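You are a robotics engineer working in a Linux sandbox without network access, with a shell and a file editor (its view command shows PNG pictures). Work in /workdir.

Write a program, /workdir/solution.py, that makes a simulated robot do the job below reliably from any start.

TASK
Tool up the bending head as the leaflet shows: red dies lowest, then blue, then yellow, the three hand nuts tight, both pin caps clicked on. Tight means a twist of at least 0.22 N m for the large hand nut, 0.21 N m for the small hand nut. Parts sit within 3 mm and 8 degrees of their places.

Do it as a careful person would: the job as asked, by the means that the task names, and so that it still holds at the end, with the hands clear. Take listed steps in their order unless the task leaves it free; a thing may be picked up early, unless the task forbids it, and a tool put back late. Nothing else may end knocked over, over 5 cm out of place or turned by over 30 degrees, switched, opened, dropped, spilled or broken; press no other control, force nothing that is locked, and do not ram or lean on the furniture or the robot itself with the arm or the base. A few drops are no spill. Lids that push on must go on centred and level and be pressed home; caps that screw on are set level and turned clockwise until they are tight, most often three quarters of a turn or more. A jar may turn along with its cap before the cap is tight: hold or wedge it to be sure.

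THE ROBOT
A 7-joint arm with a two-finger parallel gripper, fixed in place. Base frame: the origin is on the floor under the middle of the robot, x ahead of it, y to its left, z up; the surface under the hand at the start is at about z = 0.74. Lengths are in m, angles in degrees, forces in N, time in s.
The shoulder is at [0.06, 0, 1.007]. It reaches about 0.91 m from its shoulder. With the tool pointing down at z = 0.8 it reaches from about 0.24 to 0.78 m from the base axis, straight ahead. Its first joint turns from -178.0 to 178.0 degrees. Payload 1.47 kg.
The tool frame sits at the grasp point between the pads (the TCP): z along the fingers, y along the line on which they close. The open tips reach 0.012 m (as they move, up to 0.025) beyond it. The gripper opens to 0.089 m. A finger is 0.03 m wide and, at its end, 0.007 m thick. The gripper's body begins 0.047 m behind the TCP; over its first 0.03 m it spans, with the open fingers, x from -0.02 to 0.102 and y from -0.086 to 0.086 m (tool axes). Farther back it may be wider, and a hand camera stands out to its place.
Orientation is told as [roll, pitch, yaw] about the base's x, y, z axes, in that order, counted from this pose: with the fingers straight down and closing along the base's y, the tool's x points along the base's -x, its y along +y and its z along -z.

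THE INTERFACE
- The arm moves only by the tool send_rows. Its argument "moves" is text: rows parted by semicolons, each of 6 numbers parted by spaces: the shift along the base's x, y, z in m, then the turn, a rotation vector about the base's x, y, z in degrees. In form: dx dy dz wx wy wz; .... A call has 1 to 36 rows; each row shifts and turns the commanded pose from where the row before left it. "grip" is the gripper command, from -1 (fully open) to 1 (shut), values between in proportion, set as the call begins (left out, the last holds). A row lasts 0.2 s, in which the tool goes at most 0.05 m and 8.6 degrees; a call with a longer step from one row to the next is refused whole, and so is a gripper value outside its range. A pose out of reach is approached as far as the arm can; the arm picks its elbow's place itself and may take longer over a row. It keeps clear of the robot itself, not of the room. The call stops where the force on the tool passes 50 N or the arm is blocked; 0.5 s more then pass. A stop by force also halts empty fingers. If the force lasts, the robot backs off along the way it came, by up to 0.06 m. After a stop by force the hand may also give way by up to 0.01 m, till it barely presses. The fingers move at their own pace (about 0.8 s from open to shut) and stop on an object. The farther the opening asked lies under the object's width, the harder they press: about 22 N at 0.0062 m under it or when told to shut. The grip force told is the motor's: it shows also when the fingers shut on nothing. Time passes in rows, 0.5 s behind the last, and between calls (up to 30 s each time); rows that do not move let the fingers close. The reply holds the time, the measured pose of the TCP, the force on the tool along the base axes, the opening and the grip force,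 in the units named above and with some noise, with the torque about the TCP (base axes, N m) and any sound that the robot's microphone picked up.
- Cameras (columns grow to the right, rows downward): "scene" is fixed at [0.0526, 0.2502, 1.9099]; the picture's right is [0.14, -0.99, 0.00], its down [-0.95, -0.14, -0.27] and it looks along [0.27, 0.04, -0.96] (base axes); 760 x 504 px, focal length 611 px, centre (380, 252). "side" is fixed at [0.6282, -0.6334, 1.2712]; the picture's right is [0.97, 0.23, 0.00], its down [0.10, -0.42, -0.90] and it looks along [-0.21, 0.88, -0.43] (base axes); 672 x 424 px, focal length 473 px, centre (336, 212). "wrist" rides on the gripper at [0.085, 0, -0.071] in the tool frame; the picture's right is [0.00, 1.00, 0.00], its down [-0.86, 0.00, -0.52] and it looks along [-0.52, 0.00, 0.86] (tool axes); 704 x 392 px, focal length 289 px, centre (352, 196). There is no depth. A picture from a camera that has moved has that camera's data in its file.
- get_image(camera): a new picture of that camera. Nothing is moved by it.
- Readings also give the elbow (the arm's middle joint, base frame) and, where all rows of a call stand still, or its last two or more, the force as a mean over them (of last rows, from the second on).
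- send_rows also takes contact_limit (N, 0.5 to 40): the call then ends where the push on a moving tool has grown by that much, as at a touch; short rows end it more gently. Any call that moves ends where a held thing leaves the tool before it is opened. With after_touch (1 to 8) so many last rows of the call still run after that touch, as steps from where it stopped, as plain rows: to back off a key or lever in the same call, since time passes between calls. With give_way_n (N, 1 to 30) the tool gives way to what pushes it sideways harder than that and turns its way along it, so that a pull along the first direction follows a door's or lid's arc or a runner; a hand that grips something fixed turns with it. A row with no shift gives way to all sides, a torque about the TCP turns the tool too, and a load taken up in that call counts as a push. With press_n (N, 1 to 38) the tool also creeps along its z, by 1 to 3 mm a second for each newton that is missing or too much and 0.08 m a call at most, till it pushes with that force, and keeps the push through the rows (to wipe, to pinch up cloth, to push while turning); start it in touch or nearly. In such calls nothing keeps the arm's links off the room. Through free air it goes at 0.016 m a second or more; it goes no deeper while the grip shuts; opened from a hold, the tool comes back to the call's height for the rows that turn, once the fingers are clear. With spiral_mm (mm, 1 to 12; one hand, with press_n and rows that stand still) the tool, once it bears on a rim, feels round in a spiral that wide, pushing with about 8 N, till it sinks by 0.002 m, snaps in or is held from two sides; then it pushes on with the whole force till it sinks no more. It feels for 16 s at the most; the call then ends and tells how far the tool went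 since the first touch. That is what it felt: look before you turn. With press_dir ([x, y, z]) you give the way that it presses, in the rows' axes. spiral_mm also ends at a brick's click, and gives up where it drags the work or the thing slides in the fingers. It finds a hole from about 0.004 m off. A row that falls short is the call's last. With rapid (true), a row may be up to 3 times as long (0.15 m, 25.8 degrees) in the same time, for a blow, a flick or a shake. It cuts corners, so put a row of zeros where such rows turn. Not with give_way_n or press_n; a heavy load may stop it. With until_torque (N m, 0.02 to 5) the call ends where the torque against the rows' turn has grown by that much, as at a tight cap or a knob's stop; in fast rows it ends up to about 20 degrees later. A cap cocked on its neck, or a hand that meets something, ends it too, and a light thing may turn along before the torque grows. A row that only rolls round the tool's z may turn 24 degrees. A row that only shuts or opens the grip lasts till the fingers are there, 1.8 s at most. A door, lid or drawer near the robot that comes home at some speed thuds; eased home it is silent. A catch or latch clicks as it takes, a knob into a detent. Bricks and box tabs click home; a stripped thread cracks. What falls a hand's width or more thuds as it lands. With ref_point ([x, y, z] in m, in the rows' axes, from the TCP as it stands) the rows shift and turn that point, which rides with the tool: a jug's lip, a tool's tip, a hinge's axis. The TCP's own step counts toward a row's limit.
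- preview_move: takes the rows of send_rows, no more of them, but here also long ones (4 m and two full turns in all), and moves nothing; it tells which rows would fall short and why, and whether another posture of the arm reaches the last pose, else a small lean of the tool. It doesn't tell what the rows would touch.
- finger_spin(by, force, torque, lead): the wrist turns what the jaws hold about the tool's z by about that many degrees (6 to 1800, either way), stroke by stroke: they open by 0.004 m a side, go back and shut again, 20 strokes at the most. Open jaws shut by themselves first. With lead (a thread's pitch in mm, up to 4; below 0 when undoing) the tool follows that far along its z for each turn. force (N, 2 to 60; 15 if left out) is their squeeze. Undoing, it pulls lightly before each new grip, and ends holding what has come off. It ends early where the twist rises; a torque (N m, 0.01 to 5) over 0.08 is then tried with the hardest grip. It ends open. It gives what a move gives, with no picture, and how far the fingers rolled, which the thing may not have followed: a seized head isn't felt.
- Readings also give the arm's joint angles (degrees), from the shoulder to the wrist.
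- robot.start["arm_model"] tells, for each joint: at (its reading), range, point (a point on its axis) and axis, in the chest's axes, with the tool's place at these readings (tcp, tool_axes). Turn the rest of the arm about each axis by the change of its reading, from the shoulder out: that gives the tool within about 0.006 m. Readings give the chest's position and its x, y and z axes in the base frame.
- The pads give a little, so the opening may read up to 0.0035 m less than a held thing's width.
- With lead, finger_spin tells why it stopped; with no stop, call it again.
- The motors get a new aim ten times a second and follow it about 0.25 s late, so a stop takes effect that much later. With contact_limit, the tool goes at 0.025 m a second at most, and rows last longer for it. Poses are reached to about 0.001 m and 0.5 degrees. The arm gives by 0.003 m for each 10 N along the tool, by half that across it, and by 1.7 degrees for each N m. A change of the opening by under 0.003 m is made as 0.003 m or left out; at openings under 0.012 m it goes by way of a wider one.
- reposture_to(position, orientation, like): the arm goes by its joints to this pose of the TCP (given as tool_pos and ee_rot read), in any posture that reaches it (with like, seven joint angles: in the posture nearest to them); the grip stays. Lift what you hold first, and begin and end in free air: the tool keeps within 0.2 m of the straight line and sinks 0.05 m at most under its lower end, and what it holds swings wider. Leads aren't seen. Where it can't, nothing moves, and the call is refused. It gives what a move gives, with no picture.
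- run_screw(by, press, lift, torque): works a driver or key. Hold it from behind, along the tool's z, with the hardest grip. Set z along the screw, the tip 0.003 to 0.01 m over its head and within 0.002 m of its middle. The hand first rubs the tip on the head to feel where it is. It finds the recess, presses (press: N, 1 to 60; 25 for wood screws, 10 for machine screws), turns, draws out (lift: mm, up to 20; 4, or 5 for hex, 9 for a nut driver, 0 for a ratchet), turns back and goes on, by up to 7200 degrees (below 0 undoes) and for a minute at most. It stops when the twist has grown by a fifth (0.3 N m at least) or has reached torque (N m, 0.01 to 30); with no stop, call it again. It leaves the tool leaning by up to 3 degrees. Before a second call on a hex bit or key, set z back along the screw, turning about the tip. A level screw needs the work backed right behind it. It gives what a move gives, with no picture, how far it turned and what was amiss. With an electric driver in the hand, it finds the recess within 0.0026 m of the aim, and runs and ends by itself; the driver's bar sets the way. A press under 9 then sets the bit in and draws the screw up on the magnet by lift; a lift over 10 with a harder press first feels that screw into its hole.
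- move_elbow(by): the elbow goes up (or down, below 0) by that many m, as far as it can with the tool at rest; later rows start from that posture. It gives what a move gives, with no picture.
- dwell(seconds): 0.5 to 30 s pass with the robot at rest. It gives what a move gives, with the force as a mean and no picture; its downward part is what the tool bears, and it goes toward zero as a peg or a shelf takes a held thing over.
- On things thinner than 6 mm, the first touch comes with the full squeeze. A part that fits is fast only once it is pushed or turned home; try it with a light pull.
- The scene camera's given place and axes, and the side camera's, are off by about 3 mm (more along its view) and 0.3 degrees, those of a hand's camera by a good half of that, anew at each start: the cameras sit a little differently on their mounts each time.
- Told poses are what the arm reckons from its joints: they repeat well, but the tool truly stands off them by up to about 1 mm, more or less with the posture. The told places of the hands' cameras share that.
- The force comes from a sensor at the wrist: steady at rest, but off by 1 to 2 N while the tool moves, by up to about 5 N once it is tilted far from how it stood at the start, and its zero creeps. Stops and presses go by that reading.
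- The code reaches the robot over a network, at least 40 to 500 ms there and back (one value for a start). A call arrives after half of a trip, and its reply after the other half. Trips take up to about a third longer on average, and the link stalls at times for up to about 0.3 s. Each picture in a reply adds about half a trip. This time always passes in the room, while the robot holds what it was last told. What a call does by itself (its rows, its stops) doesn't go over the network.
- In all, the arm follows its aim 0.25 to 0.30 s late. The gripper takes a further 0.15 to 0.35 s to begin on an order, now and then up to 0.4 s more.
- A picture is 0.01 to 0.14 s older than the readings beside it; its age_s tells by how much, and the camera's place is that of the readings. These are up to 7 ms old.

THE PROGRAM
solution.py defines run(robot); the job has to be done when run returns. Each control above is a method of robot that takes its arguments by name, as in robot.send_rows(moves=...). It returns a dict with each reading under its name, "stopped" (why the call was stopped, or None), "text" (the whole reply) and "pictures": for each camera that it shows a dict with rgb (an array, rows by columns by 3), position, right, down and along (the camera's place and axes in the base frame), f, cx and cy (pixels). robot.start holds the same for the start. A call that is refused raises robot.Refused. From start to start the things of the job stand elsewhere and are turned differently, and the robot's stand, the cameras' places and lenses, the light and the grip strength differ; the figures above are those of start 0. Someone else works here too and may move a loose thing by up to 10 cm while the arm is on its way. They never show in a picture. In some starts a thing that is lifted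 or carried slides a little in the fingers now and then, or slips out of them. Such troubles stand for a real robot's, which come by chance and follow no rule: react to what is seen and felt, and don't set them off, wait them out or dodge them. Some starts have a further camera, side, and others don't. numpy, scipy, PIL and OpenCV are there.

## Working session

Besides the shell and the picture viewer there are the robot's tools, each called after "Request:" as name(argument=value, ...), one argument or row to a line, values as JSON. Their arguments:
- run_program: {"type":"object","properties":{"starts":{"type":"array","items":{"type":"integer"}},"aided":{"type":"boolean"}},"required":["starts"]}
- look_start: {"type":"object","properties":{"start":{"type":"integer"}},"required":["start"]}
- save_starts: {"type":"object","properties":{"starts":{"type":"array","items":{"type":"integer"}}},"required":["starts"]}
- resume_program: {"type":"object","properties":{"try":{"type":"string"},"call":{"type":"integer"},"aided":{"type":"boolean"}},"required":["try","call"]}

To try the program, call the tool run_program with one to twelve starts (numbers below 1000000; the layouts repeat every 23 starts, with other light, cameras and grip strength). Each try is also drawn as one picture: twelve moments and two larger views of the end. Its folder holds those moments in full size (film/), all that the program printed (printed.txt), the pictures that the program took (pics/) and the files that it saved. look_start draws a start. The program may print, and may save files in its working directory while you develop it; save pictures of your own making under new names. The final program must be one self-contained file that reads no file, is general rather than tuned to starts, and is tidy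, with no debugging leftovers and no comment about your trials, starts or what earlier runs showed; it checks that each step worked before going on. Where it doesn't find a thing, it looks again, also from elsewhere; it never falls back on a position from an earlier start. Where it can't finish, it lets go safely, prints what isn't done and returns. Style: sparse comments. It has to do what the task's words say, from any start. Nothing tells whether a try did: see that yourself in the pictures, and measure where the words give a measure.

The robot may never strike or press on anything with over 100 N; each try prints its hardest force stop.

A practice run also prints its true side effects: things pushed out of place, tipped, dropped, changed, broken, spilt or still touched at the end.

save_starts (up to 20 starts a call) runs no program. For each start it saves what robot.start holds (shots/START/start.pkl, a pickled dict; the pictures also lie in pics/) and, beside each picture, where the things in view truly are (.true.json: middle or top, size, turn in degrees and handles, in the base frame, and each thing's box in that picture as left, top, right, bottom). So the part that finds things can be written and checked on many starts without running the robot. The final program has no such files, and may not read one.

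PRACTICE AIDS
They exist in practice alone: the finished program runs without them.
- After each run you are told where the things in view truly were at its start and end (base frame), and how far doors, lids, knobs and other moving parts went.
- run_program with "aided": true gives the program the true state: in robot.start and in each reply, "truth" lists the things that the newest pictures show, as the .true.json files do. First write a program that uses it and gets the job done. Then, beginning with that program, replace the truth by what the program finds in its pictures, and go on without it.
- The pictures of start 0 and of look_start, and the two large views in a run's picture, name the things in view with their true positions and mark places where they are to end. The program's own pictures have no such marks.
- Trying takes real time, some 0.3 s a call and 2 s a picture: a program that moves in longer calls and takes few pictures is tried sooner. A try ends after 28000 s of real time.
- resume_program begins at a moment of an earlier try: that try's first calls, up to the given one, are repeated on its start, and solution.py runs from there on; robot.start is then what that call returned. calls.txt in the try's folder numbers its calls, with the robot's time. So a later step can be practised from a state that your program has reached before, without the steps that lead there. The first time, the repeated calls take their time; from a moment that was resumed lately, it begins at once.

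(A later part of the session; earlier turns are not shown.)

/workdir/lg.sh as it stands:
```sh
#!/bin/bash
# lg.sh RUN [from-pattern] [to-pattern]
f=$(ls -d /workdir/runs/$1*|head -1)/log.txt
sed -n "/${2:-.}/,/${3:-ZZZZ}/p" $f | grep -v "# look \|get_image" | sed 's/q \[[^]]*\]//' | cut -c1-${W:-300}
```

```bash
cd /workdir && cat src/h_job.py dev/wrap.py dev/rep.py dev/plan.py dev/why.py dev/why2.py
```

```text
# ---------------------------------------------------------------- the job

class Job(Handler):
    def __init__(self, robot):
        super().__init__(robot)
        self.steps = leaflet_steps()

    def lower(self, step, end, short):
        """Feed the part down its guide, feeling round for the way in where it catches; True once it is down."""
        arm, seat = self.arm, step.seat[2, 3]
        rim, low = step.rim - seat, short if short else -1.0
        for radius in (0.9, 1.4, 2.0, 1.2, None):
            heights = [(arm.aim - end)[2, 3]]
            while heights[-1] > low:
                slow = rim - 4 < heights[-1] < rim + 5 or heights[-1] < 4
                heights.append(max(low, heights[-1] - (1.5 if slow else 4.5)))
            done = arm.follow([shift(z=z) @ end for z in heights[1:]], contact_limit=5)
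            self.check_hold()
            left = (arm.pose - end)[2, 3]
            if done or left < max(short, step.catch) + 1.8:
                return True
            if radius is None:
                return False
            pressed = shift(z=left - 1.2) @ end
            turns = [(radius * min(1, (k + 4) / 12), np.radians(40 * k)) for k in range(19)]
            arm.follow([pressed, *(shift(r * np.cos(a), r * np.sin(a)) @ pressed for r, a in turns), pressed])

    def bring(self, step):
        """Hold the part just over its guide; returns the tool's pose at the seat and how far short to stop."""
        for _ in range(2):
            fitting = self.fitting(step, self.held.pose, self.width)
            if not fitting:
                break
            goal, short = fitting
            self.travel(shift(z=step.top + 15 - step.seat[2, 3]) @ goal @ inv(self.held.pose))
            self.check_hold()
            change = self.measure_hold()
            if change is None:
                break
            if np.linalg.norm(change) < 3:
                end = goal @ inv(self.held.pose)
                self.arm.line(shift(z=step.top + 4 - step.seat[2, 3]) @ end)
                return end, short
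        raise Setback(f"the {step.kind} has shifted in the hand")

    def regrip(self, step, thing):
        """Take hold of a part where it hangs on its guide; returns the same as bring."""
        choice = self.choose_grip(thing, step, 0)
        if not choice:
            raise Failure(f"the {step.kind} is stuck above its seat")
        self.stand_off(choice)
        self.grasp(thing, choice)
        seat = self.head.pose @ step.seat
        end = shift(z=(seat - thing.pose)[2, 3]) @ self.arm.aim
        return end, self.fitting(step, inv(choice.grip.pose), self.width)[1]

    def withdraw(self):
        hand = apply(self.arm.aim, hand_points(round(self.arm.opening)))
        self.arm.line(shift(z=max(5, self.table + 170 - hand[:, 2].min())) @ self.arm.aim, 15)

    def inspect(self, step):
        """Where the part sits on its guide, seen from above; None if it doesn't show there."""
        goal, shape = self.head.pose @ step.seat, SHAPES[step.kind]
        self.travel(shift(*apply(goal, shape.middle)[:2], self.table + 215) @ down(heading_of(self.arm.aim)) @ shift(-50))
        view, screens, found = self.view(), [self.head, *self.fitted], []
        yaws = range(0, 60, 12) if shape.folds == 6 else (0, -6, 6) if "bend" in step.kind else (0,)
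        for height in np.arange(0, step.rim - step.seat[2, 3] + 3, 5):
            for yaw in yaws:
                T, share, _ = align(shape, goal @ flat(0, 0, height, yaw), [view], (1, 1, 2, 0, 0, 4 * (shape.folds < 360)),
                                    (6, 4, 2, 1.5, 1.5), screens)
                found.append(Thing(step.kind, T, share))
            best = max(found, key=lambda thing: thing.score)
            if best.score > 0.85:
                break
        return best if best.score > 0.55 else None

    def seated(self, step, thing):
        folds = SHAPES[step.kind].folds
        off = between(self.head.pose @ step.seat, thing.pose)
        return np.hypot(*off[:2]) < 2.5 and abs(off[2]) < 2.5 and (folds > 2 or abs(wrap(off[5], 360 / folds)) < 7)

    def square_up(self, step):
        """Pinch a bend die's tab so that its hole lies over the one in the plate."""
        arm = self.arm
        tab = self.head.pose @ step.seat @ shift(-10, 45, THICKNESS[step.kind.split()[0]])
        for depth in (13, 10, 7, 5):
            T = tab @ shift(z=tip_depth(36) - depth) @ down(90)
            if self.clearance(T, 47, [self.head]) > 1.5:
                break
        arm.grip(47)
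        self.travel(shift(z=self.table + 190 - T[2, 3]) @ T)
        arm.line(shift(z=25) @ T, 15)
        arm.feel(T, 5, 3)
        arm.grip(0)
        arm.grip(43)
        self.withdraw()

    def is_fast(self):
        """Whether the held part resists a light pull."""
        return not self.arm.feel(shift(z=4) @ self.arm.aim, 4, 1)

    def click_on(self, step, end):
        """Press a cap home, first in the grip and then, if need be, with the finger tips."""
        arm, clicks = self.arm, self.arm.clicks
        arm.feel(shift(z=-6) @ end, 28, 1.5)
        fast = arm.clicks > clicks or arm.line(arm.pose) and self.is_fast()
        self.let_go()
        self.withdraw()
        if not fast:
            top = self.head.pose @ step.seat @ shift(z=18 + tip_depth(0)) @ down(heading_of(inv(self.head.pose) @ arm.aim))
            arm.grip(0)
            self.travel(shift(z=20) @ top)
            arm.feel(shift(z=-12) @ top, 34, 2)
            self.withdraw()
            if arm.clicks == clicks:
                raise Setback(f"the {step.kind} did not click")

    def start_thread(self, step, end):
        """Give the nut a third of a turn; True if the thread has taken it."""
        arm, hold = self.arm, self.held.pose
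        nut = shift(z=(arm.pose - end)[2, 3] - 0.3) @ end @ hold
        arm.follow([nut @ flat(0, 0, -a / 240, -a) @ inv(hold) for a in np.arange(7.5, 121, 7.5)], until_torque=0.2)
        return self.is_fast()

    def screw_down(self, step):
        arm, seat = self.arm, self.head.pose @ step.seat
        self.let_go(9)
        T = shift(*seat[:2, 3], arm.pose[2, 3]) @ down(heading_of(arm.aim))
        arm.follow([T @ turn(z=-a) for a in range(0, 121, 8)])
        for _ in range(4):
            if not arm.spin(360 * THREAD_TURNS / 2 + 60, step.catch / THREAD_TURNS, 0.3):
                break
        twist = self.tighten()
        self.withdraw()
        if twist < 1.2 * TIGHT[step.kind]:
            raise Setback(f"the {step.kind} is not tight")

    def tighten(self):
        """Turn the nut on in small steps, well past the twist asked for; returns the twist reached."""
        arm = self.arm
        zero = arm.twist
        arm.grip(0)
        self.width, twists = arm.opening, [0.0]
        while len(twists) < 14 and min(twists[-2:]) < 0.34 and arm.opening < self.width + 1.4:
            arm.follow([arm.aim @ turn(z=1 if twists[-1] > 0.4 else 2)] * 2)
            twists.append(arm.twist - zero)
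        self.let_go(9)
        return max(map(min, twists, twists[1:]))

    def put_on(self, step, end, short):
        """Feed the held part onto its guide, make it fast and let go of it."""
        for retry in range(4):
            if retry:
                end, short = self.bring(step)
            if self.lower(step, end, short) and (step.kind not in TIGHT or self.start_thread(step, end)):
                break
            if not self.arm.feel(shift(z=step.top + 15 - step.seat[2, 3]) @ end, 20):
                self.let_go()
                self.withdraw()
                raise Setback(f"the {step.kind} is jammed")
        else:
            self.strays.add(step.kind)
            raise Setback(f"the {step.kind} does not go on")
        if step.kind in TIGHT:
            self.screw_down(step)
        elif step.kind == "pin cap":
            self.click_on(step, end)
        else:
            self.let_go()
            self.withdraw()

    def fit(self, step, thing):
        """Fit the step's part, which is the given thing if that is on its guide already."""
        if not thing:
            self.take(step)
            self.put_on(step, *self.bring(step))
        elif step.catch or (thing.pose - self.head.pose @ step.seat)[2, 3] > 2.5:
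            self.put_on(step, *self.regrip(step, thing))
        thing = self.inspect(step)
        for _ in range(3):
            if not thing or "bend" not in step.kind or abs(between(self.head.pose, thing.pose)[5]) < 0.8:
                break
            self.square_up(step)
            thing = self.inspect(step)
        if not thing or not self.seated(step, thing):
            self.strays.add(step.kind)
            raise Setback(f"the {step.kind} is not on its seat")
        self.fitted.append(thing)

    def recover(self, step):
        """Get the hand empty and clear of things."""
        arm, held = self.arm, self.held
        if held and self.hold_is_lost():
            self.strays.add(held.kind)
            self.last_place[held.kind] = arm.pose[:3, 3]
            self.let_go()
            arm.line(shift(z=max(5, self.table + 120 - arm.aim[2, 3])) @ arm.aim)
        elif held:
            self.set_down(step if step and held.kind == step.kind else None)

    def prepare(self):
        self.arm.grip(FULL_OPENING)
        self.find_head()
        self.calibrate()
        for plan in self.sweep():
            self.take_in(plan)

    def do(self, step):
        self.tried = []
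        for retry in range(8):
            try:
                self.recover(step)
                self.fit(step, retry and self.inspect(step))
                self.wanted = {later.kind for later in self.steps[len(self.fitted):]}
                return
            except Setback as setback:
                print(f"Trying again: {setback}.")
        raise Failure(f"the {step.kind} could not be fitted")


import sys,pickle,time,traceback; sys.path.insert(0,'/workdir/dev')
from dbg import overlay
DROP=0; DROPP={}; DROPROWS=12; SEED=0
np.set_printoptions(precision=2,suppress=True,linewidth=200)
class Proxy:
    def __init__(s,r): s.r=r; s.n=0; s.start=r.start; s.Refused=r.Refused; s.log=open('log.txt','w',buffering=1); s.job=None; s.pics=[]; s.drops=0; s.rng=np.random.default_rng(int(r.start['pictures']['wrist']['rgb'].sum())+SEED)
    def __getattr__(s,name):
        f=getattr(s.r,name)
        def call(**k):
            j=s.job
            if name=='send_rows' and DROP and j is not None and j.held and not j.arm.lost and sys._getframe(3).f_code.co_name=='travel' and s.drops<DROP and sys._getframe(5).f_code.co_name in('bring','set_down') and k['moves'].count(';')>6 and s.rng.random()<DROPP.get(family(j.held.kind),DROPP.get('other',0)):
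                rows=k['moves'].split(';'); c=int(s.rng.integers(1,max(2,min(len(rows)-4,DROPROWS)))); s.drops+=1
                f(moves=';'.join(rows[:c])); f(moves=';'.join(rows[c:c+3]),grip=1-2*(j.width+8)/88.7); r=f(moves='0 0 0 0 0 0',grip=1); s.n+=3
                r['stopped']='a held thing left the tool'; say('INJECT',j.held.kind,apply(inv(j.head.pose),np.array(r['tool_pos'])*1000).round())
            else: s.n+=1; r=f(**k)
            if 'tool_pos' in r:
                p=np.array(r['tool_pos'])*1000; j=s.job
                if j is not None and j.head is not None: p=apply(inv(j.head.pose),p)
                extra=[l for l in r['text'].split('\n') if l and not l.startswith(('time','tool_pos','ee_rot','ft_force','torque','gripper_width','grasp_force','joint','elbow','chest','mean force'))]; extra=[e.replace(': the force on the tool changed by as much as was asked; the commanded pose now lies on the row\'s line, as far along as the tool got',' touch') for e in extra]
                print(s.n,'%.1f'%r['time'],name if name!='send_rows' else sys._getframe(3).f_code.co_name,k.get('moves','').count(';')+1,{a:round(float(b),2) for a,b in k.items() if a not in('moves','like','position','orientation')} or '',p.round(1),'F',r['ft_force'],'M',r['torque'],'w',round(r['gripper_width']*1000,1),r['grasp_force'],'q',np.round(r['joint angles']).astype(int),extra or '',file=s.log)
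            elif 'pictures' in r:
                print(s.n,name,k,file=s.log)
            return r
        return call
def say(*a): print('   #',*a,file=PX.log)
def ab(t): return ''.join(w[0] for w in t.kind.split())
def hd(j,T): return apply(inv(j.head.pose),T[:3,3]).round(2)
class Dev(Job):
    def travel(s,goal):
        st=s.arm.settle; s.arm.settle=lambda:(np.abs(between(s.arm.pose,s.arm.aim)[:3]).max()>.9 and say('off',between(s.arm.pose,s.arm.aim)),st())
        try: super().travel(goal)
        finally: del s.arm.settle
    def view(s,camera='wrist'):
        v=super().view(camera); s.last=v
        PX.pics.append((PX.n,camera,cv2.imencode('.png',v.rgb)[1],v.pose,v.f,v.centre,s.arm.opening,s.arm.pose,s.held and (s.held.kind,s.held.pose))); return v
    def snap(s,things,tag,screens=(),whole=False):
        v=s.last; im=overlay(v,[(t.shape.whole if whole else t.shape,t.pose,[o for o in screens if o is not t]) for t in things],1.3)
        for t in things: cv2.putText(im,'%s %.2f'%(''.join(w[0] for w in t.kind.split()),t.score),tuple(np.clip(v.project(t.middle)*1.3+(12,0),-999,9999).astype(int).tolist()),0,.45,(0,255,255),1)
        cv2.imwrite('%04d_%s.jpg'%(PX.n,tag.replace(' ','_')),im)
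    def take_in(s,plan):
        t=time.time(); r=super().take_in(plan); s.snap(r,'look'); say('look %.1fs'%(time.time()-t),[(ab(t),round(float(t.score),2)) for t in r],'known',len(s.loose)); return r
    def suspects(s,kind,plan,seen):
        t=time.time(); r=super().suspects(kind,plan,seen); say('suspects',kind,[apply(inv(s.head.pose),p).round().tolist() for p in r],'%.1fs'%(time.time()-t)); return r
    def examine(s,kind,place):
        t0=time.time(); t=super().examine(kind,place); say('examine',kind,t and (apply(inv(s.head.pose),t.middle).round(),'down',-t.pose[2,:3],'%.2f'%t.score,t.tipped),'%.1fs'%(time.time()-t0))
        s.snap([t] if t else [],'exam '+kind,whole=True); return t
    def grasp(s,thing,c):
        say('grip',thing.kind,apply(inv(s.head.pose),thing.middle).round(),to_polar(c.tool).round(),'cost %.0f w %.0f skew %d stops %s open %.0f'%(c.grip.cost,c.grip.width,c.grip.skew,c.stops,c.opening)); super().grasp(thing,c)
    def set_down(s,step):
        t=time.time(); super().set_down(step); th=s.loose[-1]; say('setdown',th.kind,apply(inv(s.head.pose),th.middle).round(),'down',-th.pose[2,:3],'%.0fs'%(time.time()-t))
    def calibrate(s):
        h=s.head.pose; super().calibrate(); say('head',s.head.pose[:3,3],yaw_of(s.head.pose),between(h,s.head.pose),'lens',between(np.eye(4),s.lens),[(t.kind,round(float(t.score),2)) for t in s.fixed]); s.last.pose=s.last.pose@s.lens; s.snap(s.fixed,'calib')
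    def measure_hold(s):
        c=super().measure_hold(); R=s.arm.pose[:3,:3].T; say('hold',s.held.kind,'change(tool)',c is not None and (R@c[:3],R@c[3:]),'%.2f'%s.held.score); s.snap([Thing(s.held.kind,s.arm.pose@s.held.pose,s.held.score)],'hold '+s.held.kind); return c
    def lower(s,step,end,short):
        n=PX.n; r=super().lower(step,end,short); say('lower',step.kind,'end',apply(inv(s.head.pose),end[:3,3]),'short',short,r,'calls',PX.n-n); return r
    def inspect(s,step):
        t=super().inspect(step)
        if not t: say('seat',step.kind,None); s.snap([],'noseat'); return t
        say('seat',step.kind,between(step.seat,inv(s.head.pose)@t.pose),'%.2f'%t.score); s.snap([t],'seat '+step.kind,[s.head,*s.fitted]); return t
    def tighten(s):
        r=super().tighten(); say('twist',r); return r
    def screw_down(s,step):
        if not globals().get('NOSPIN'): return super().screw_down(step)
        s.let_go(9); s.withdraw()
    def seated(s,step,t): return globals().get('NOSPIN') and step.kind in TIGHT or super().seated(step,t)
    def fit(s,step,thing):
        try: super().fit(step,thing)
        except Setback as e:
            say('SETBACK',e); s.dump('r%d'%PX.n); cv2.imwrite('%04d_rec.jpg'%PX.n,s.view().rgb[:,:,::-1]); raise
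    def dump(s,tag):
        d={k:v for k,v in s.__dict__.items() if k not in('robot','arm','solve','last','steps','travel')}
        enc=lambda v:('T',v.kind,v.pose,v.score,v.tipped) if isinstance(v,Thing) else [enc(x) for x in v] if isinstance(v,list) else v
        a={k:v for k,v in s.arm.__dict__.items() if k not in('robot','kinematics','reply')}
        pickle.dump(({k:enc(v) for k,v in d.items()},a,{k:v for k,v in PX.start0.items() if k!='pictures'},PX.n),open('state_%s.pkl'%tag,'wb')); say('STATE',tag,'call',PX.n)
def revive(robot,path):
    d,a,st,n=pickle.load(open(path,'rb')); PX.start=PX.start0=st; PX.n=n; j=Dev(PX); j.arm.__dict__.update(a)
    if not a: j.arm.rest(); j.arm.aim=j.arm.pose
    dec=lambda v:Thing(*v[1:]) if isinstance(v,tuple) and v[0]=='T' else [dec(x) for x in v] if isinstance(v,list) else v
    j.__dict__.update({k:dec(v) for k,v in d.items()}); j.head=j.fixed[0]; return j
def run(robot):
    global PX
    PX=Proxy(robot); PX.start0=robot.start; t0=time.time()
    try:
        if RESUME: PX.job=j=revive(robot,RESUME)
        else: PX.job=j=Dev(PX); j.prepare()
        if 'before' in globals(): before(j)
        while len(j.fitted)<min(UNTIL,len(j.steps)):
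            j.dump(len(j.fitted)); j.do(j.steps[len(j.fitted)])
        j.dump(len(j.fitted))
        if 'extra' in globals(): extra(j)
        print('fitted',len(j.fitted))
    except Exception: print(traceback.format_exc()[-900:])
    finally: pickle.dump(PX.pics,open('pics.pkl','wb')); print('calls',PX.n,'real %.0f s'%(time.time()-t0))
import sys,os; sys.path.insert(0,'/workdir/dev')
from data import *
from dbg import overlay
g=load(sorted(f for f in os.listdir('/workdir/src') if f.endswith('.py'))); globals().update(g)
def job(run,tag):
    d,a,st,n=pickle.load(open(f'/workdir/runs/{run}/state_{tag}.pkl','rb'))
    j=Job(type('R',(),dict(start=st))); j.arm.__dict__.update(a)
    dec=lambda v:Thing(*v[1:]) if isinstance(v,tuple) and v[0]=='T' else [dec(x) for x in v] if isinstance(v,list) else v
    j.__dict__.update({k:dec(v) for k,v in d.items()}); j.head=j.fixed[0]; return j
def pics(run):
    out={}
    for n,cam,png,pose,f,c,op,tool,held in pickle.load(open(f'/workdir/runs/{run}/pics.pkl','rb')):
        out[n]=(png,pose,f,c,op if cam=='wrist' else None,tool,held)
    return out
def mkview(p):
    png,pose,f,c,op=p[:5]
    return View(dict(rgb=cv2.imdecode(png,1),f=f,cx=c[0]+.5,cy=c[1]+.5,position=pose[:3,3]/1000,right=pose[:3,0],down=pose[:3,1],along=pose[:3,2]),op)
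def ab(t): return ''.join(w[0] for w in t.kind.split())
import sys,os; sys.path.insert(0,'/workdir/dev')
from data import *
g=load(sorted(f for f in os.listdir('/workdir/src') if f.endswith('.py'))); globals().update(g)
D=pickle.load(open('/workdir/tmp/det.pkl','rb'))
for s in map(int,sys.argv[1:]):
    st=start(s); j=Job(type('R',(),dict(start=st))); d=[Thing(*x) for x in D[s] if x[0]!='stand']
    if not d or d[0].kind!='head':
        dd=pickle.load(open('/workdir/runs/%s/state_0.pkl'%{3:'015_start3',5:'019_start5',10:'019_start10'}[s],'rb'))[0]; d=[Thing(*v[1:]) for v in dd['fixed']+dd['loose']]
    j.head=d[0]; j.fixed=d[:2]; TP=truth_poses(truth(s),g)
    j.loose=[Thing(k,T) for k,T in TP.items()]
    for t in sorted(d,key=lambda t:-t.score):
        if t.kind in('pin cap','large hand nut') and t.score>.8 and j.on_bench(t.middle) and not any(overlap(t,o) or np.linalg.norm(t.middle-o.middle)<25 for o in j.obstacles()): j.loose.append(t)
    j.ground=np.array([t.middle[:2] for t in j.loose]); line=''; t0=time.time()
    for step in j.steps:
        c=[t for t in j.loose if t.kind==step.kind]; nm=''.join(w[0] for w in step.kind.split())
        if c:
            t=c[0]; ch=j.choose_grip(t,step)
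            if not ch:
                line+=' %s:NONE(r%.0f yaw%.0f at %s)'%(nm,np.hypot(*(t.middle-SHOULDER)[:2]),wrap(yaw_of(t.pose)-bearing(t.middle-SHOULDER)),apply(inv(j.head.pose),t.middle)[:2].round())
            elif ch.grip.cost>45 or ch.opening-ch.grip.width<10:
                p=to_polar(ch.tool); line+=' %s:%s r%.0f c%.0f lean%.0f sp%.0f'%(nm,'F' if ch.stops else 'D',p[1],ch.grip.cost,np.hypot(*p[4:]),ch.opening-ch.grip.width)+(' sk%d'%ch.grip.skew if ch.grip.skew else '')+(' roll%.0f'%np.degrees(np.arcsin(ch.tool[2,1])) if abs(ch.tool[2,1])>.05 else '')+(' TAB' if 'bend' in t.kind and ch.grip.width<50 else '')
            if s==0 and ch and not ch.stops: line+=' %s short %d'%(nm,j.fitting(step,inv(ch.grip.pose),ch.grip.width)[1])
            j.loose.remove(t)
            if ch and ch.stops:
                j.held=Thing(t.kind,inv(ch.grip.pose)); j.width=ch.grip.width; j.arm.aim=shift(z=44)@ch.tool
                pl=next((p for p in j.placings() if j.choose_grip(p[1],step,p[0])),None); j.held=None
                line+='' if pl else ' %s->NOPLACE'%nm
            if t.kind=='drive pin': j.fixed.append(Thing('stand',t.pose))
        j.fitted.append(Thing(step.kind,j.head.pose@step.seat))
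    print(s,line,'%.1fs'%(time.time()-t0),flush=True)
import sys; s=int(sys.argv[1]); kind=sys.argv[2]; sys.argv=sys.argv[:1]
src=open('/workdir/dev/plan.py').read().replace('map(int,sys.argv[1:])','[%d]'%s)
exec(src[:src.index('    for step in j.steps')])
for step in j.steps:
    c=[t for t in j.loose if t.kind==step.kind]
    if step.kind==kind: break
    if c: j.loose.remove(c[0])
    j.fitted.append(Thing(step.kind,j.head.pose@step.seat))
t=c[0]; n=0; print(apply(inv(j.head.pose),t.middle),'shoulder',apply(inv(j.head.pose),SHOULDER),'yaw',yaw_of(inv(j.head.pose)@t.pose),[(o.kind,apply(inv(j.head.pose),o.pose[:3,3]).round(),round(yaw_of(inv(j.head.pose)@o.pose))) for o in j.fixed[1:]])
for cost,gr,part,stops in j.grip_options(t,5):
    T=part@gr.pose; q=j.solve(T)
    if q is not None and n<30:
        n+=1; w=min(88,gr.width+(40 if gr.skew else 7))
        print('  %.0f w%.0f sk%d'%(cost,gr.width,gr.skew),to_polar(T).round()[3:],'fore %.0f'%gap(j.arm.kinematics.forearm(q),j.tall_things()),j.posture(shift(z=LIFT)@T) is not None,[(o.kind,round(float(min(gap(apply(T@shift(z=-b),hand_points(round(w))),[o]) for b in (0,20,45))),1)) for o in j.obstacles(t) if min(gap(apply(T@shift(z=-b),hand_points(round(w))),[o]) for b in (0,20,45))<2])
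import sys; sys.path.insert(0,'/workdir/dev')
from rep import *
j=job(sys.argv[1],sys.argv[2]); kind=sys.argv[3]; j.tried=[]
t=[t for t in j.loose if t.kind==kind][0]; n=0; print(apply(inv(j.head.pose),t.middle),'shoulder',apply(inv(j.head.pose),SHOULDER),'yaw',yaw_of(inv(j.head.pose)@t.pose),[(o.kind,apply(inv(j.head.pose),o.pose[:3,3]).round(),round(yaw_of(inv(j.head.pose)@o.pose))) for o in j.fixed[1:]])
out=[]
for cost,gr,part,stops in j.grip_options(t,5):
    T=part@gr.pose; q=j.solve(T)
    if q is not None:
        w=min(88,gr.width+(40 if gr.skew else 7)); cl=[(ab(o),round(float(min(gap(apply(T@shift(z=-b),hand_points(round(w))),[o]) for b in (0,20,45))),1)) for o in j.obstacles(t)]
        out.append((min(c for _,c in cl),'  %.0f w%.0f sk%d'%(cost,gr.width,gr.skew),to_polar(T).round()[3:],'fore %.0f'%gap(j.arm.kinematics.forearm(q),j.tall_things()),j.posture(shift(z=LIFT)@T) is not None,[c for c in cl if c[1]<2]))
for o in sorted(out,key=lambda o:-o[0])[:int(sys.argv[4])]: print(*o[1:])
```

```bash
cd /workdir && ls runs/021_start8/ | head -50; W=220 ./lg.sh 021_start8 | tail -40
```

```text
0020_calib.jpg
0022_look.jpg
0024_look.jpg
0026_look.jpg
0028_look.jpg
0030_look.jpg
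0032_look.jpg
0034_look.jpg
0034_rec.jpg
0037_noseat.jpg
0039_look.jpg
0039_rec.jpg
0042_noseat.jpg
0044_look.jpg
0044_rec.jpg
0047_noseat.jpg
0049_look.jpg
0049_rec.jpg
0052_noseat.jpg
0054_look.jpg
0054_rec.jpg
0057_noseat.jpg
0059_look.jpg
0059_rec.jpg
0062_noseat.jpg
0064_look.jpg
0064_rec.jpg
0067_noseat.jpg
0069_look.jpg
0069_rec.jpg
calls.txt
film
film.png
log.txt
pics
pics.pkl
printed.txt
solution.py
state_0.pkl
state_r34.pkl
state_r39.pkl
state_r44.pkl
state_r49.pkl
state_r54.pkl
state_r59.pkl
state_r64.pkl
state_r69.pkl
31 70.7 travel 15  [ -0.4  67.  236.2] F [0.6, -0.2, -0.3] M [0.05, 0.07, 0.02] w 88.9 0.1  
   # STATE 0 call 32
33 80.5 travel 9  [  3.1 116.2 123.5] F [0.1, -0.4, -0.2] M [0.07, 0.02, 0.0] w 88.9 0.2  
   # SETBACK the red bend die cannot be gripped
   # STATE r34 call 34
36 90.1 travel 10  [ -1.5 -41.4 215.1] F [-0.2, -0.3, 0.2] M [0.05, -0.02, -0.01] w 88.9 0.1  
   # seat red bend die None
38 99.8 travel 10  [  3.8 116.  123.1] F [0.0, -0.4, 0.2] M [0.07, 0.01, 0.0] w 88.9 0.0  
   # SETBACK the red bend die cannot be gripped
   # STATE r39 call 39
41 109.0 travel 10  [ -1.5 -41.7 214.7] F [-0.1, -0.1, 0.1] M [0.02, -0.01, 0.0] w 88.9 0.1  
   # seat red bend die None
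43 118.0 travel 10  [  3.6 116.3 123.3] F [0.0, -0.5, 0.0] M [0.08, 0.02, 0.0] w 88.9 0.1  
   # SETBACK the red bend die cannot be gripped
   # STATE r44 call 44
46 127.5 travel 10  [ -1.  -41.6 215.4] F [0.1, -0.2, 0.0] M [0.03, 0.01, 0.0] w 88.9 0.2  
   # seat red bend die None
48 137.4 travel 10  [  3.6 116.1 123.7] F [0.2, -0.2, 0.0] M [0.04, 0.04, 0.0] w 88.9 0.0  
   # SETBACK the red bend die cannot be gripped
   # STATE r49 call 49
51 147.4 travel 10  [ -1.2 -41.7 215.3] F [0.1, -0.1, 0.2] M [0.02, 0.02, 0.0] w 88.9 0.2  
   # seat red bend die None
53 157.3 travel 10  [  4.  116.4 123.5] F [-0.1, -0.3, 0.1] M [0.05, 0.01, 0.0] w 88.9 0.0  
   # SETBACK the red bend die cannot be gripped
   # STATE r54 call 54
56 167.1 travel 10  [ -0.6 -41.6 214.8] F [0.2, -0.2, 0.0] M [0.03, 0.04, 0.0] w 88.9 0.1  
   # seat red bend die None
58 176.9 travel 10  [  3.3 116.4 123.1] F [-0.1, -0.2, 0.1] M [0.03, 0.0, 0.01] w 88.9 0.0  
   # SETBACK the red bend die cannot be gripped
   # STATE r59 call 59
61 186.9 travel 10  [ -1.1 -41.9 215. ] F [0.0, -0.4, 0.2] M [0.07, 0.02, 0.0] w 88.9 0.0  
   # seat red bend die None
63 196.8 travel 10  [  2.9 116.5 123.3] F [-0.1, -0.3, -0.1] M [0.05, 0.01, 0.0] w 88.9 0.0  
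   # SETBACK the red bend die cannot be gripped
   # STATE r64 call 64
66 207.0 travel 10  [ -0.8 -41.8 215.3] F [0.0, -0.3, 0.2] M [0.05, 0.01, 0.01] w 88.9 0.1  
   # seat red bend die None
68 216.8 travel 10  [  4.1 116.  123.7] F [0.0, -0.5, 0.0] M [0.08, 0.02, 0.01] w 88.9 0.0  
   # SETBACK the red bend die cannot be gripped
   # STATE r69 call 69
```

```bash
cd /workdir && python3 dev/why2.py 021_start8 r69 "red bend die" 25
```

```text
[  3.5  126.93  15.  ] shoulder [  -7.48 -507.91  267.11] yaw -158.5505328707838 [('leaflet', array([  8., 256.,   0.]), -10)]
  208 w74 sk0 [-66.   6.  12.] fore 100 True [('h', -2.4)]
  208 w74 sk0 [114.   6.  12.] fore 100 True [('h', -2.4)]
  214 w75 sk0 [-66.  15.  16.] fore 100 True [('h', -2.5)]
  214 w75 sk0 [114.  15.  16.] fore 100 True [('h', -2.5)]
  214 w75 sk0 [-69. -22.   1.] fore 100 True [('h', -2.8)]
  214 w75 sk0 [111. -22.   1.] fore 100 True [('h', -2.8)]
  220 w74 sk0 [-70. -31.  -3.] fore 100 True [('h', -3.2)]
  220 w74 sk0 [110. -31.  -3.] fore 100 True [('h', -3.2)]
  201 w74 sk0 [-67.  -3.   8.] fore 100 True [('h', -3.5)]
  201 w74 sk0 [113.  -3.   8.] fore 100 True [('h', -3.5)]
  223 w74 sk0 [-70. -40.  -7.] fore 83 True [('h', -3.5)]
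  223 w74 sk0 [110. -40.  -7.] fore 83 True [('h', -3.5)]
  172 w72 sk0 [-67.   9.   4.] fore 98 True [('h', -3.7)]
  172 w72 sk0 [113.   9.   4.] fore 98 True [('h', -3.7)]
  184 w72 sk0 [-67.   9.   4.] fore 100 True [('h', -3.8)]
  184 w72 sk0 [113.   9.   4.] fore 100 True [('h', -3.8)]
  0 w72 sk0 [113.   0.  -0.] fore 100 True [('h', -4.0)]
  0 w72 sk0 [-67.  -0.   0.] fore 100 True [('h', -4.0)]
  177 w72 sk0 [-67.   0.   0.] fore 100 True [('h', -4.0)]
  177 w72 sk0 [113.   0.   0.] fore 100 True [('h', -4.0)]
  166 w72 sk0 [-67.   0.   0.] fore 100 True [('h', -4.2)]
  166 w72 sk0 [113.   0.   0.] fore 100 True [('h', -4.2)]
  208 w74 sk0 [-68. -13.   5.] fore 100 True [('h', -4.5)]
  208 w74 sk0 [112. -13.   5.] fore 100 True [('h', -4.5)]
  191 w72 sk0 [-67. -18.  -8.] fore 100 True [('h', -4.6)]
```

View /workdir/runs/021_start8/0069_look.jpg

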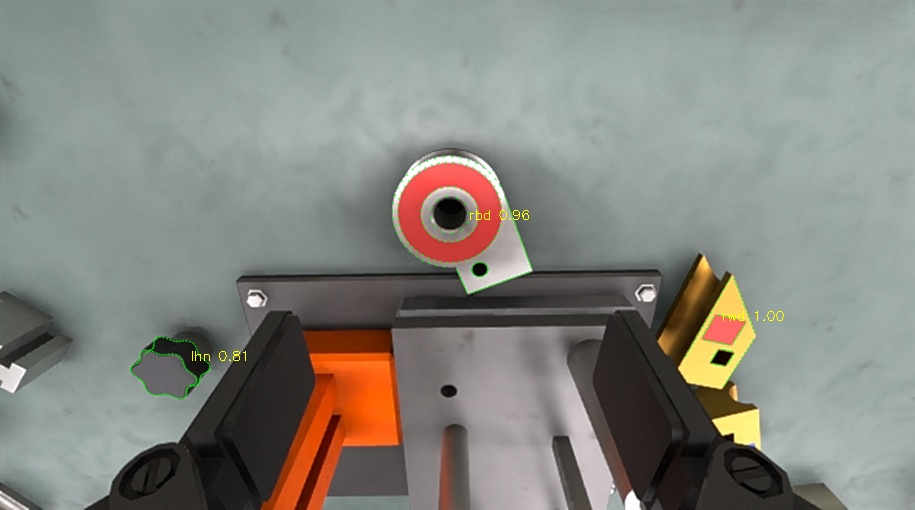

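View /workdir/runs/021_start8/film.png

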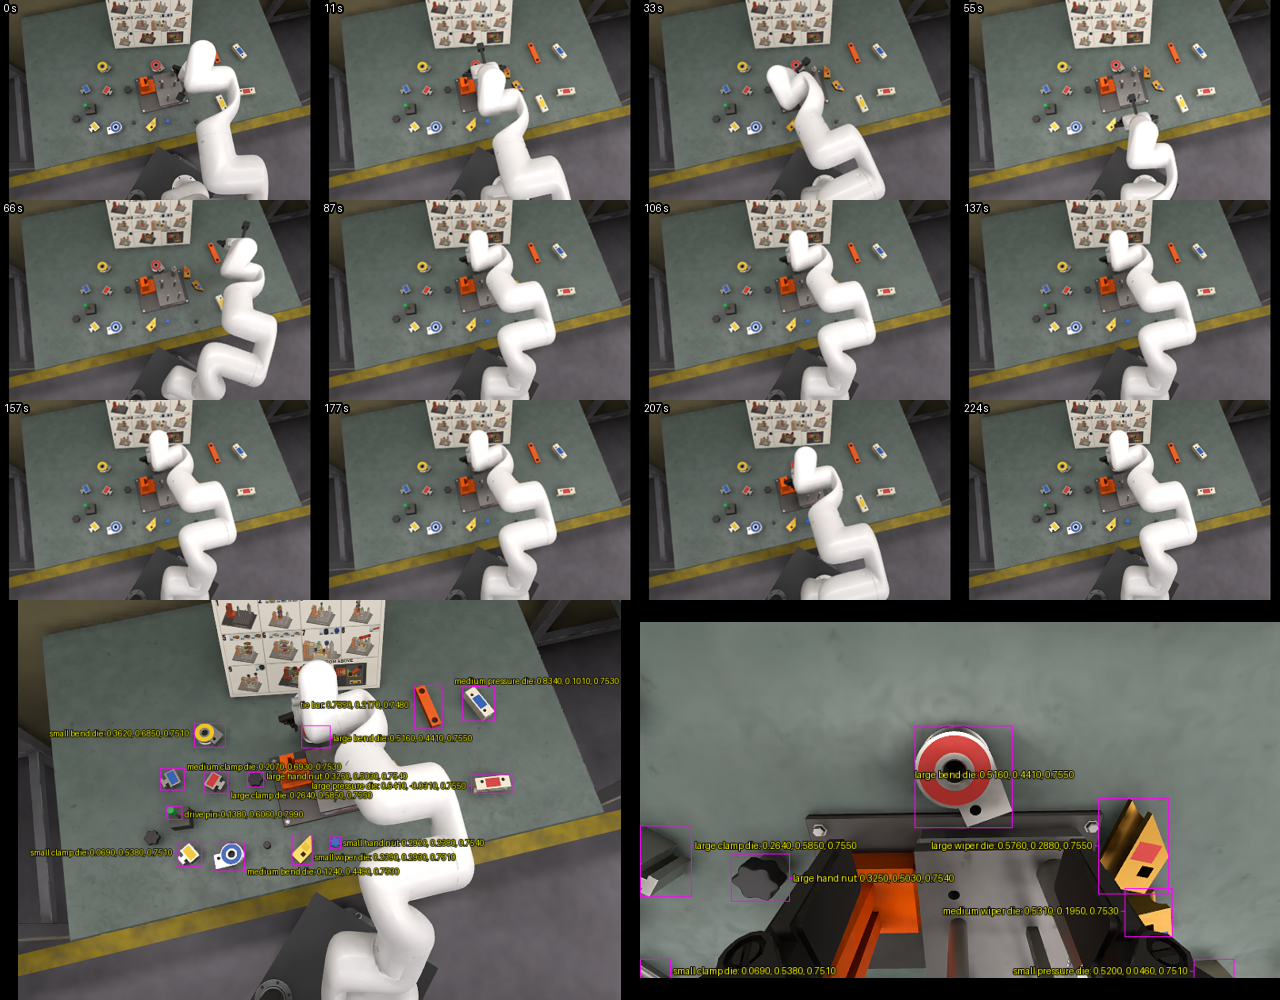

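```bash
cd /workdir && ls -t tmp | head -40; grep -n "bend die\"" -r tmp/src_v1 tmp/src_v2 | cut -c1-260; grep -ln "bend" tmp/*.py
```

```text
a.png
t2.py
p1.txt
p2.txt
t.py
src_v2
src_v1
x1.py
x2.py
s.pkl
reach.py
det.pkl
det.txt
leaf.py
h.py
cap.py
col.py
b.png
head2.pkl
head.pkl
m1.png
m0.png
z.png
m2.png
tmp/col.py
tmp/t.py
tmp/t2.py
tmp/x1.py
```

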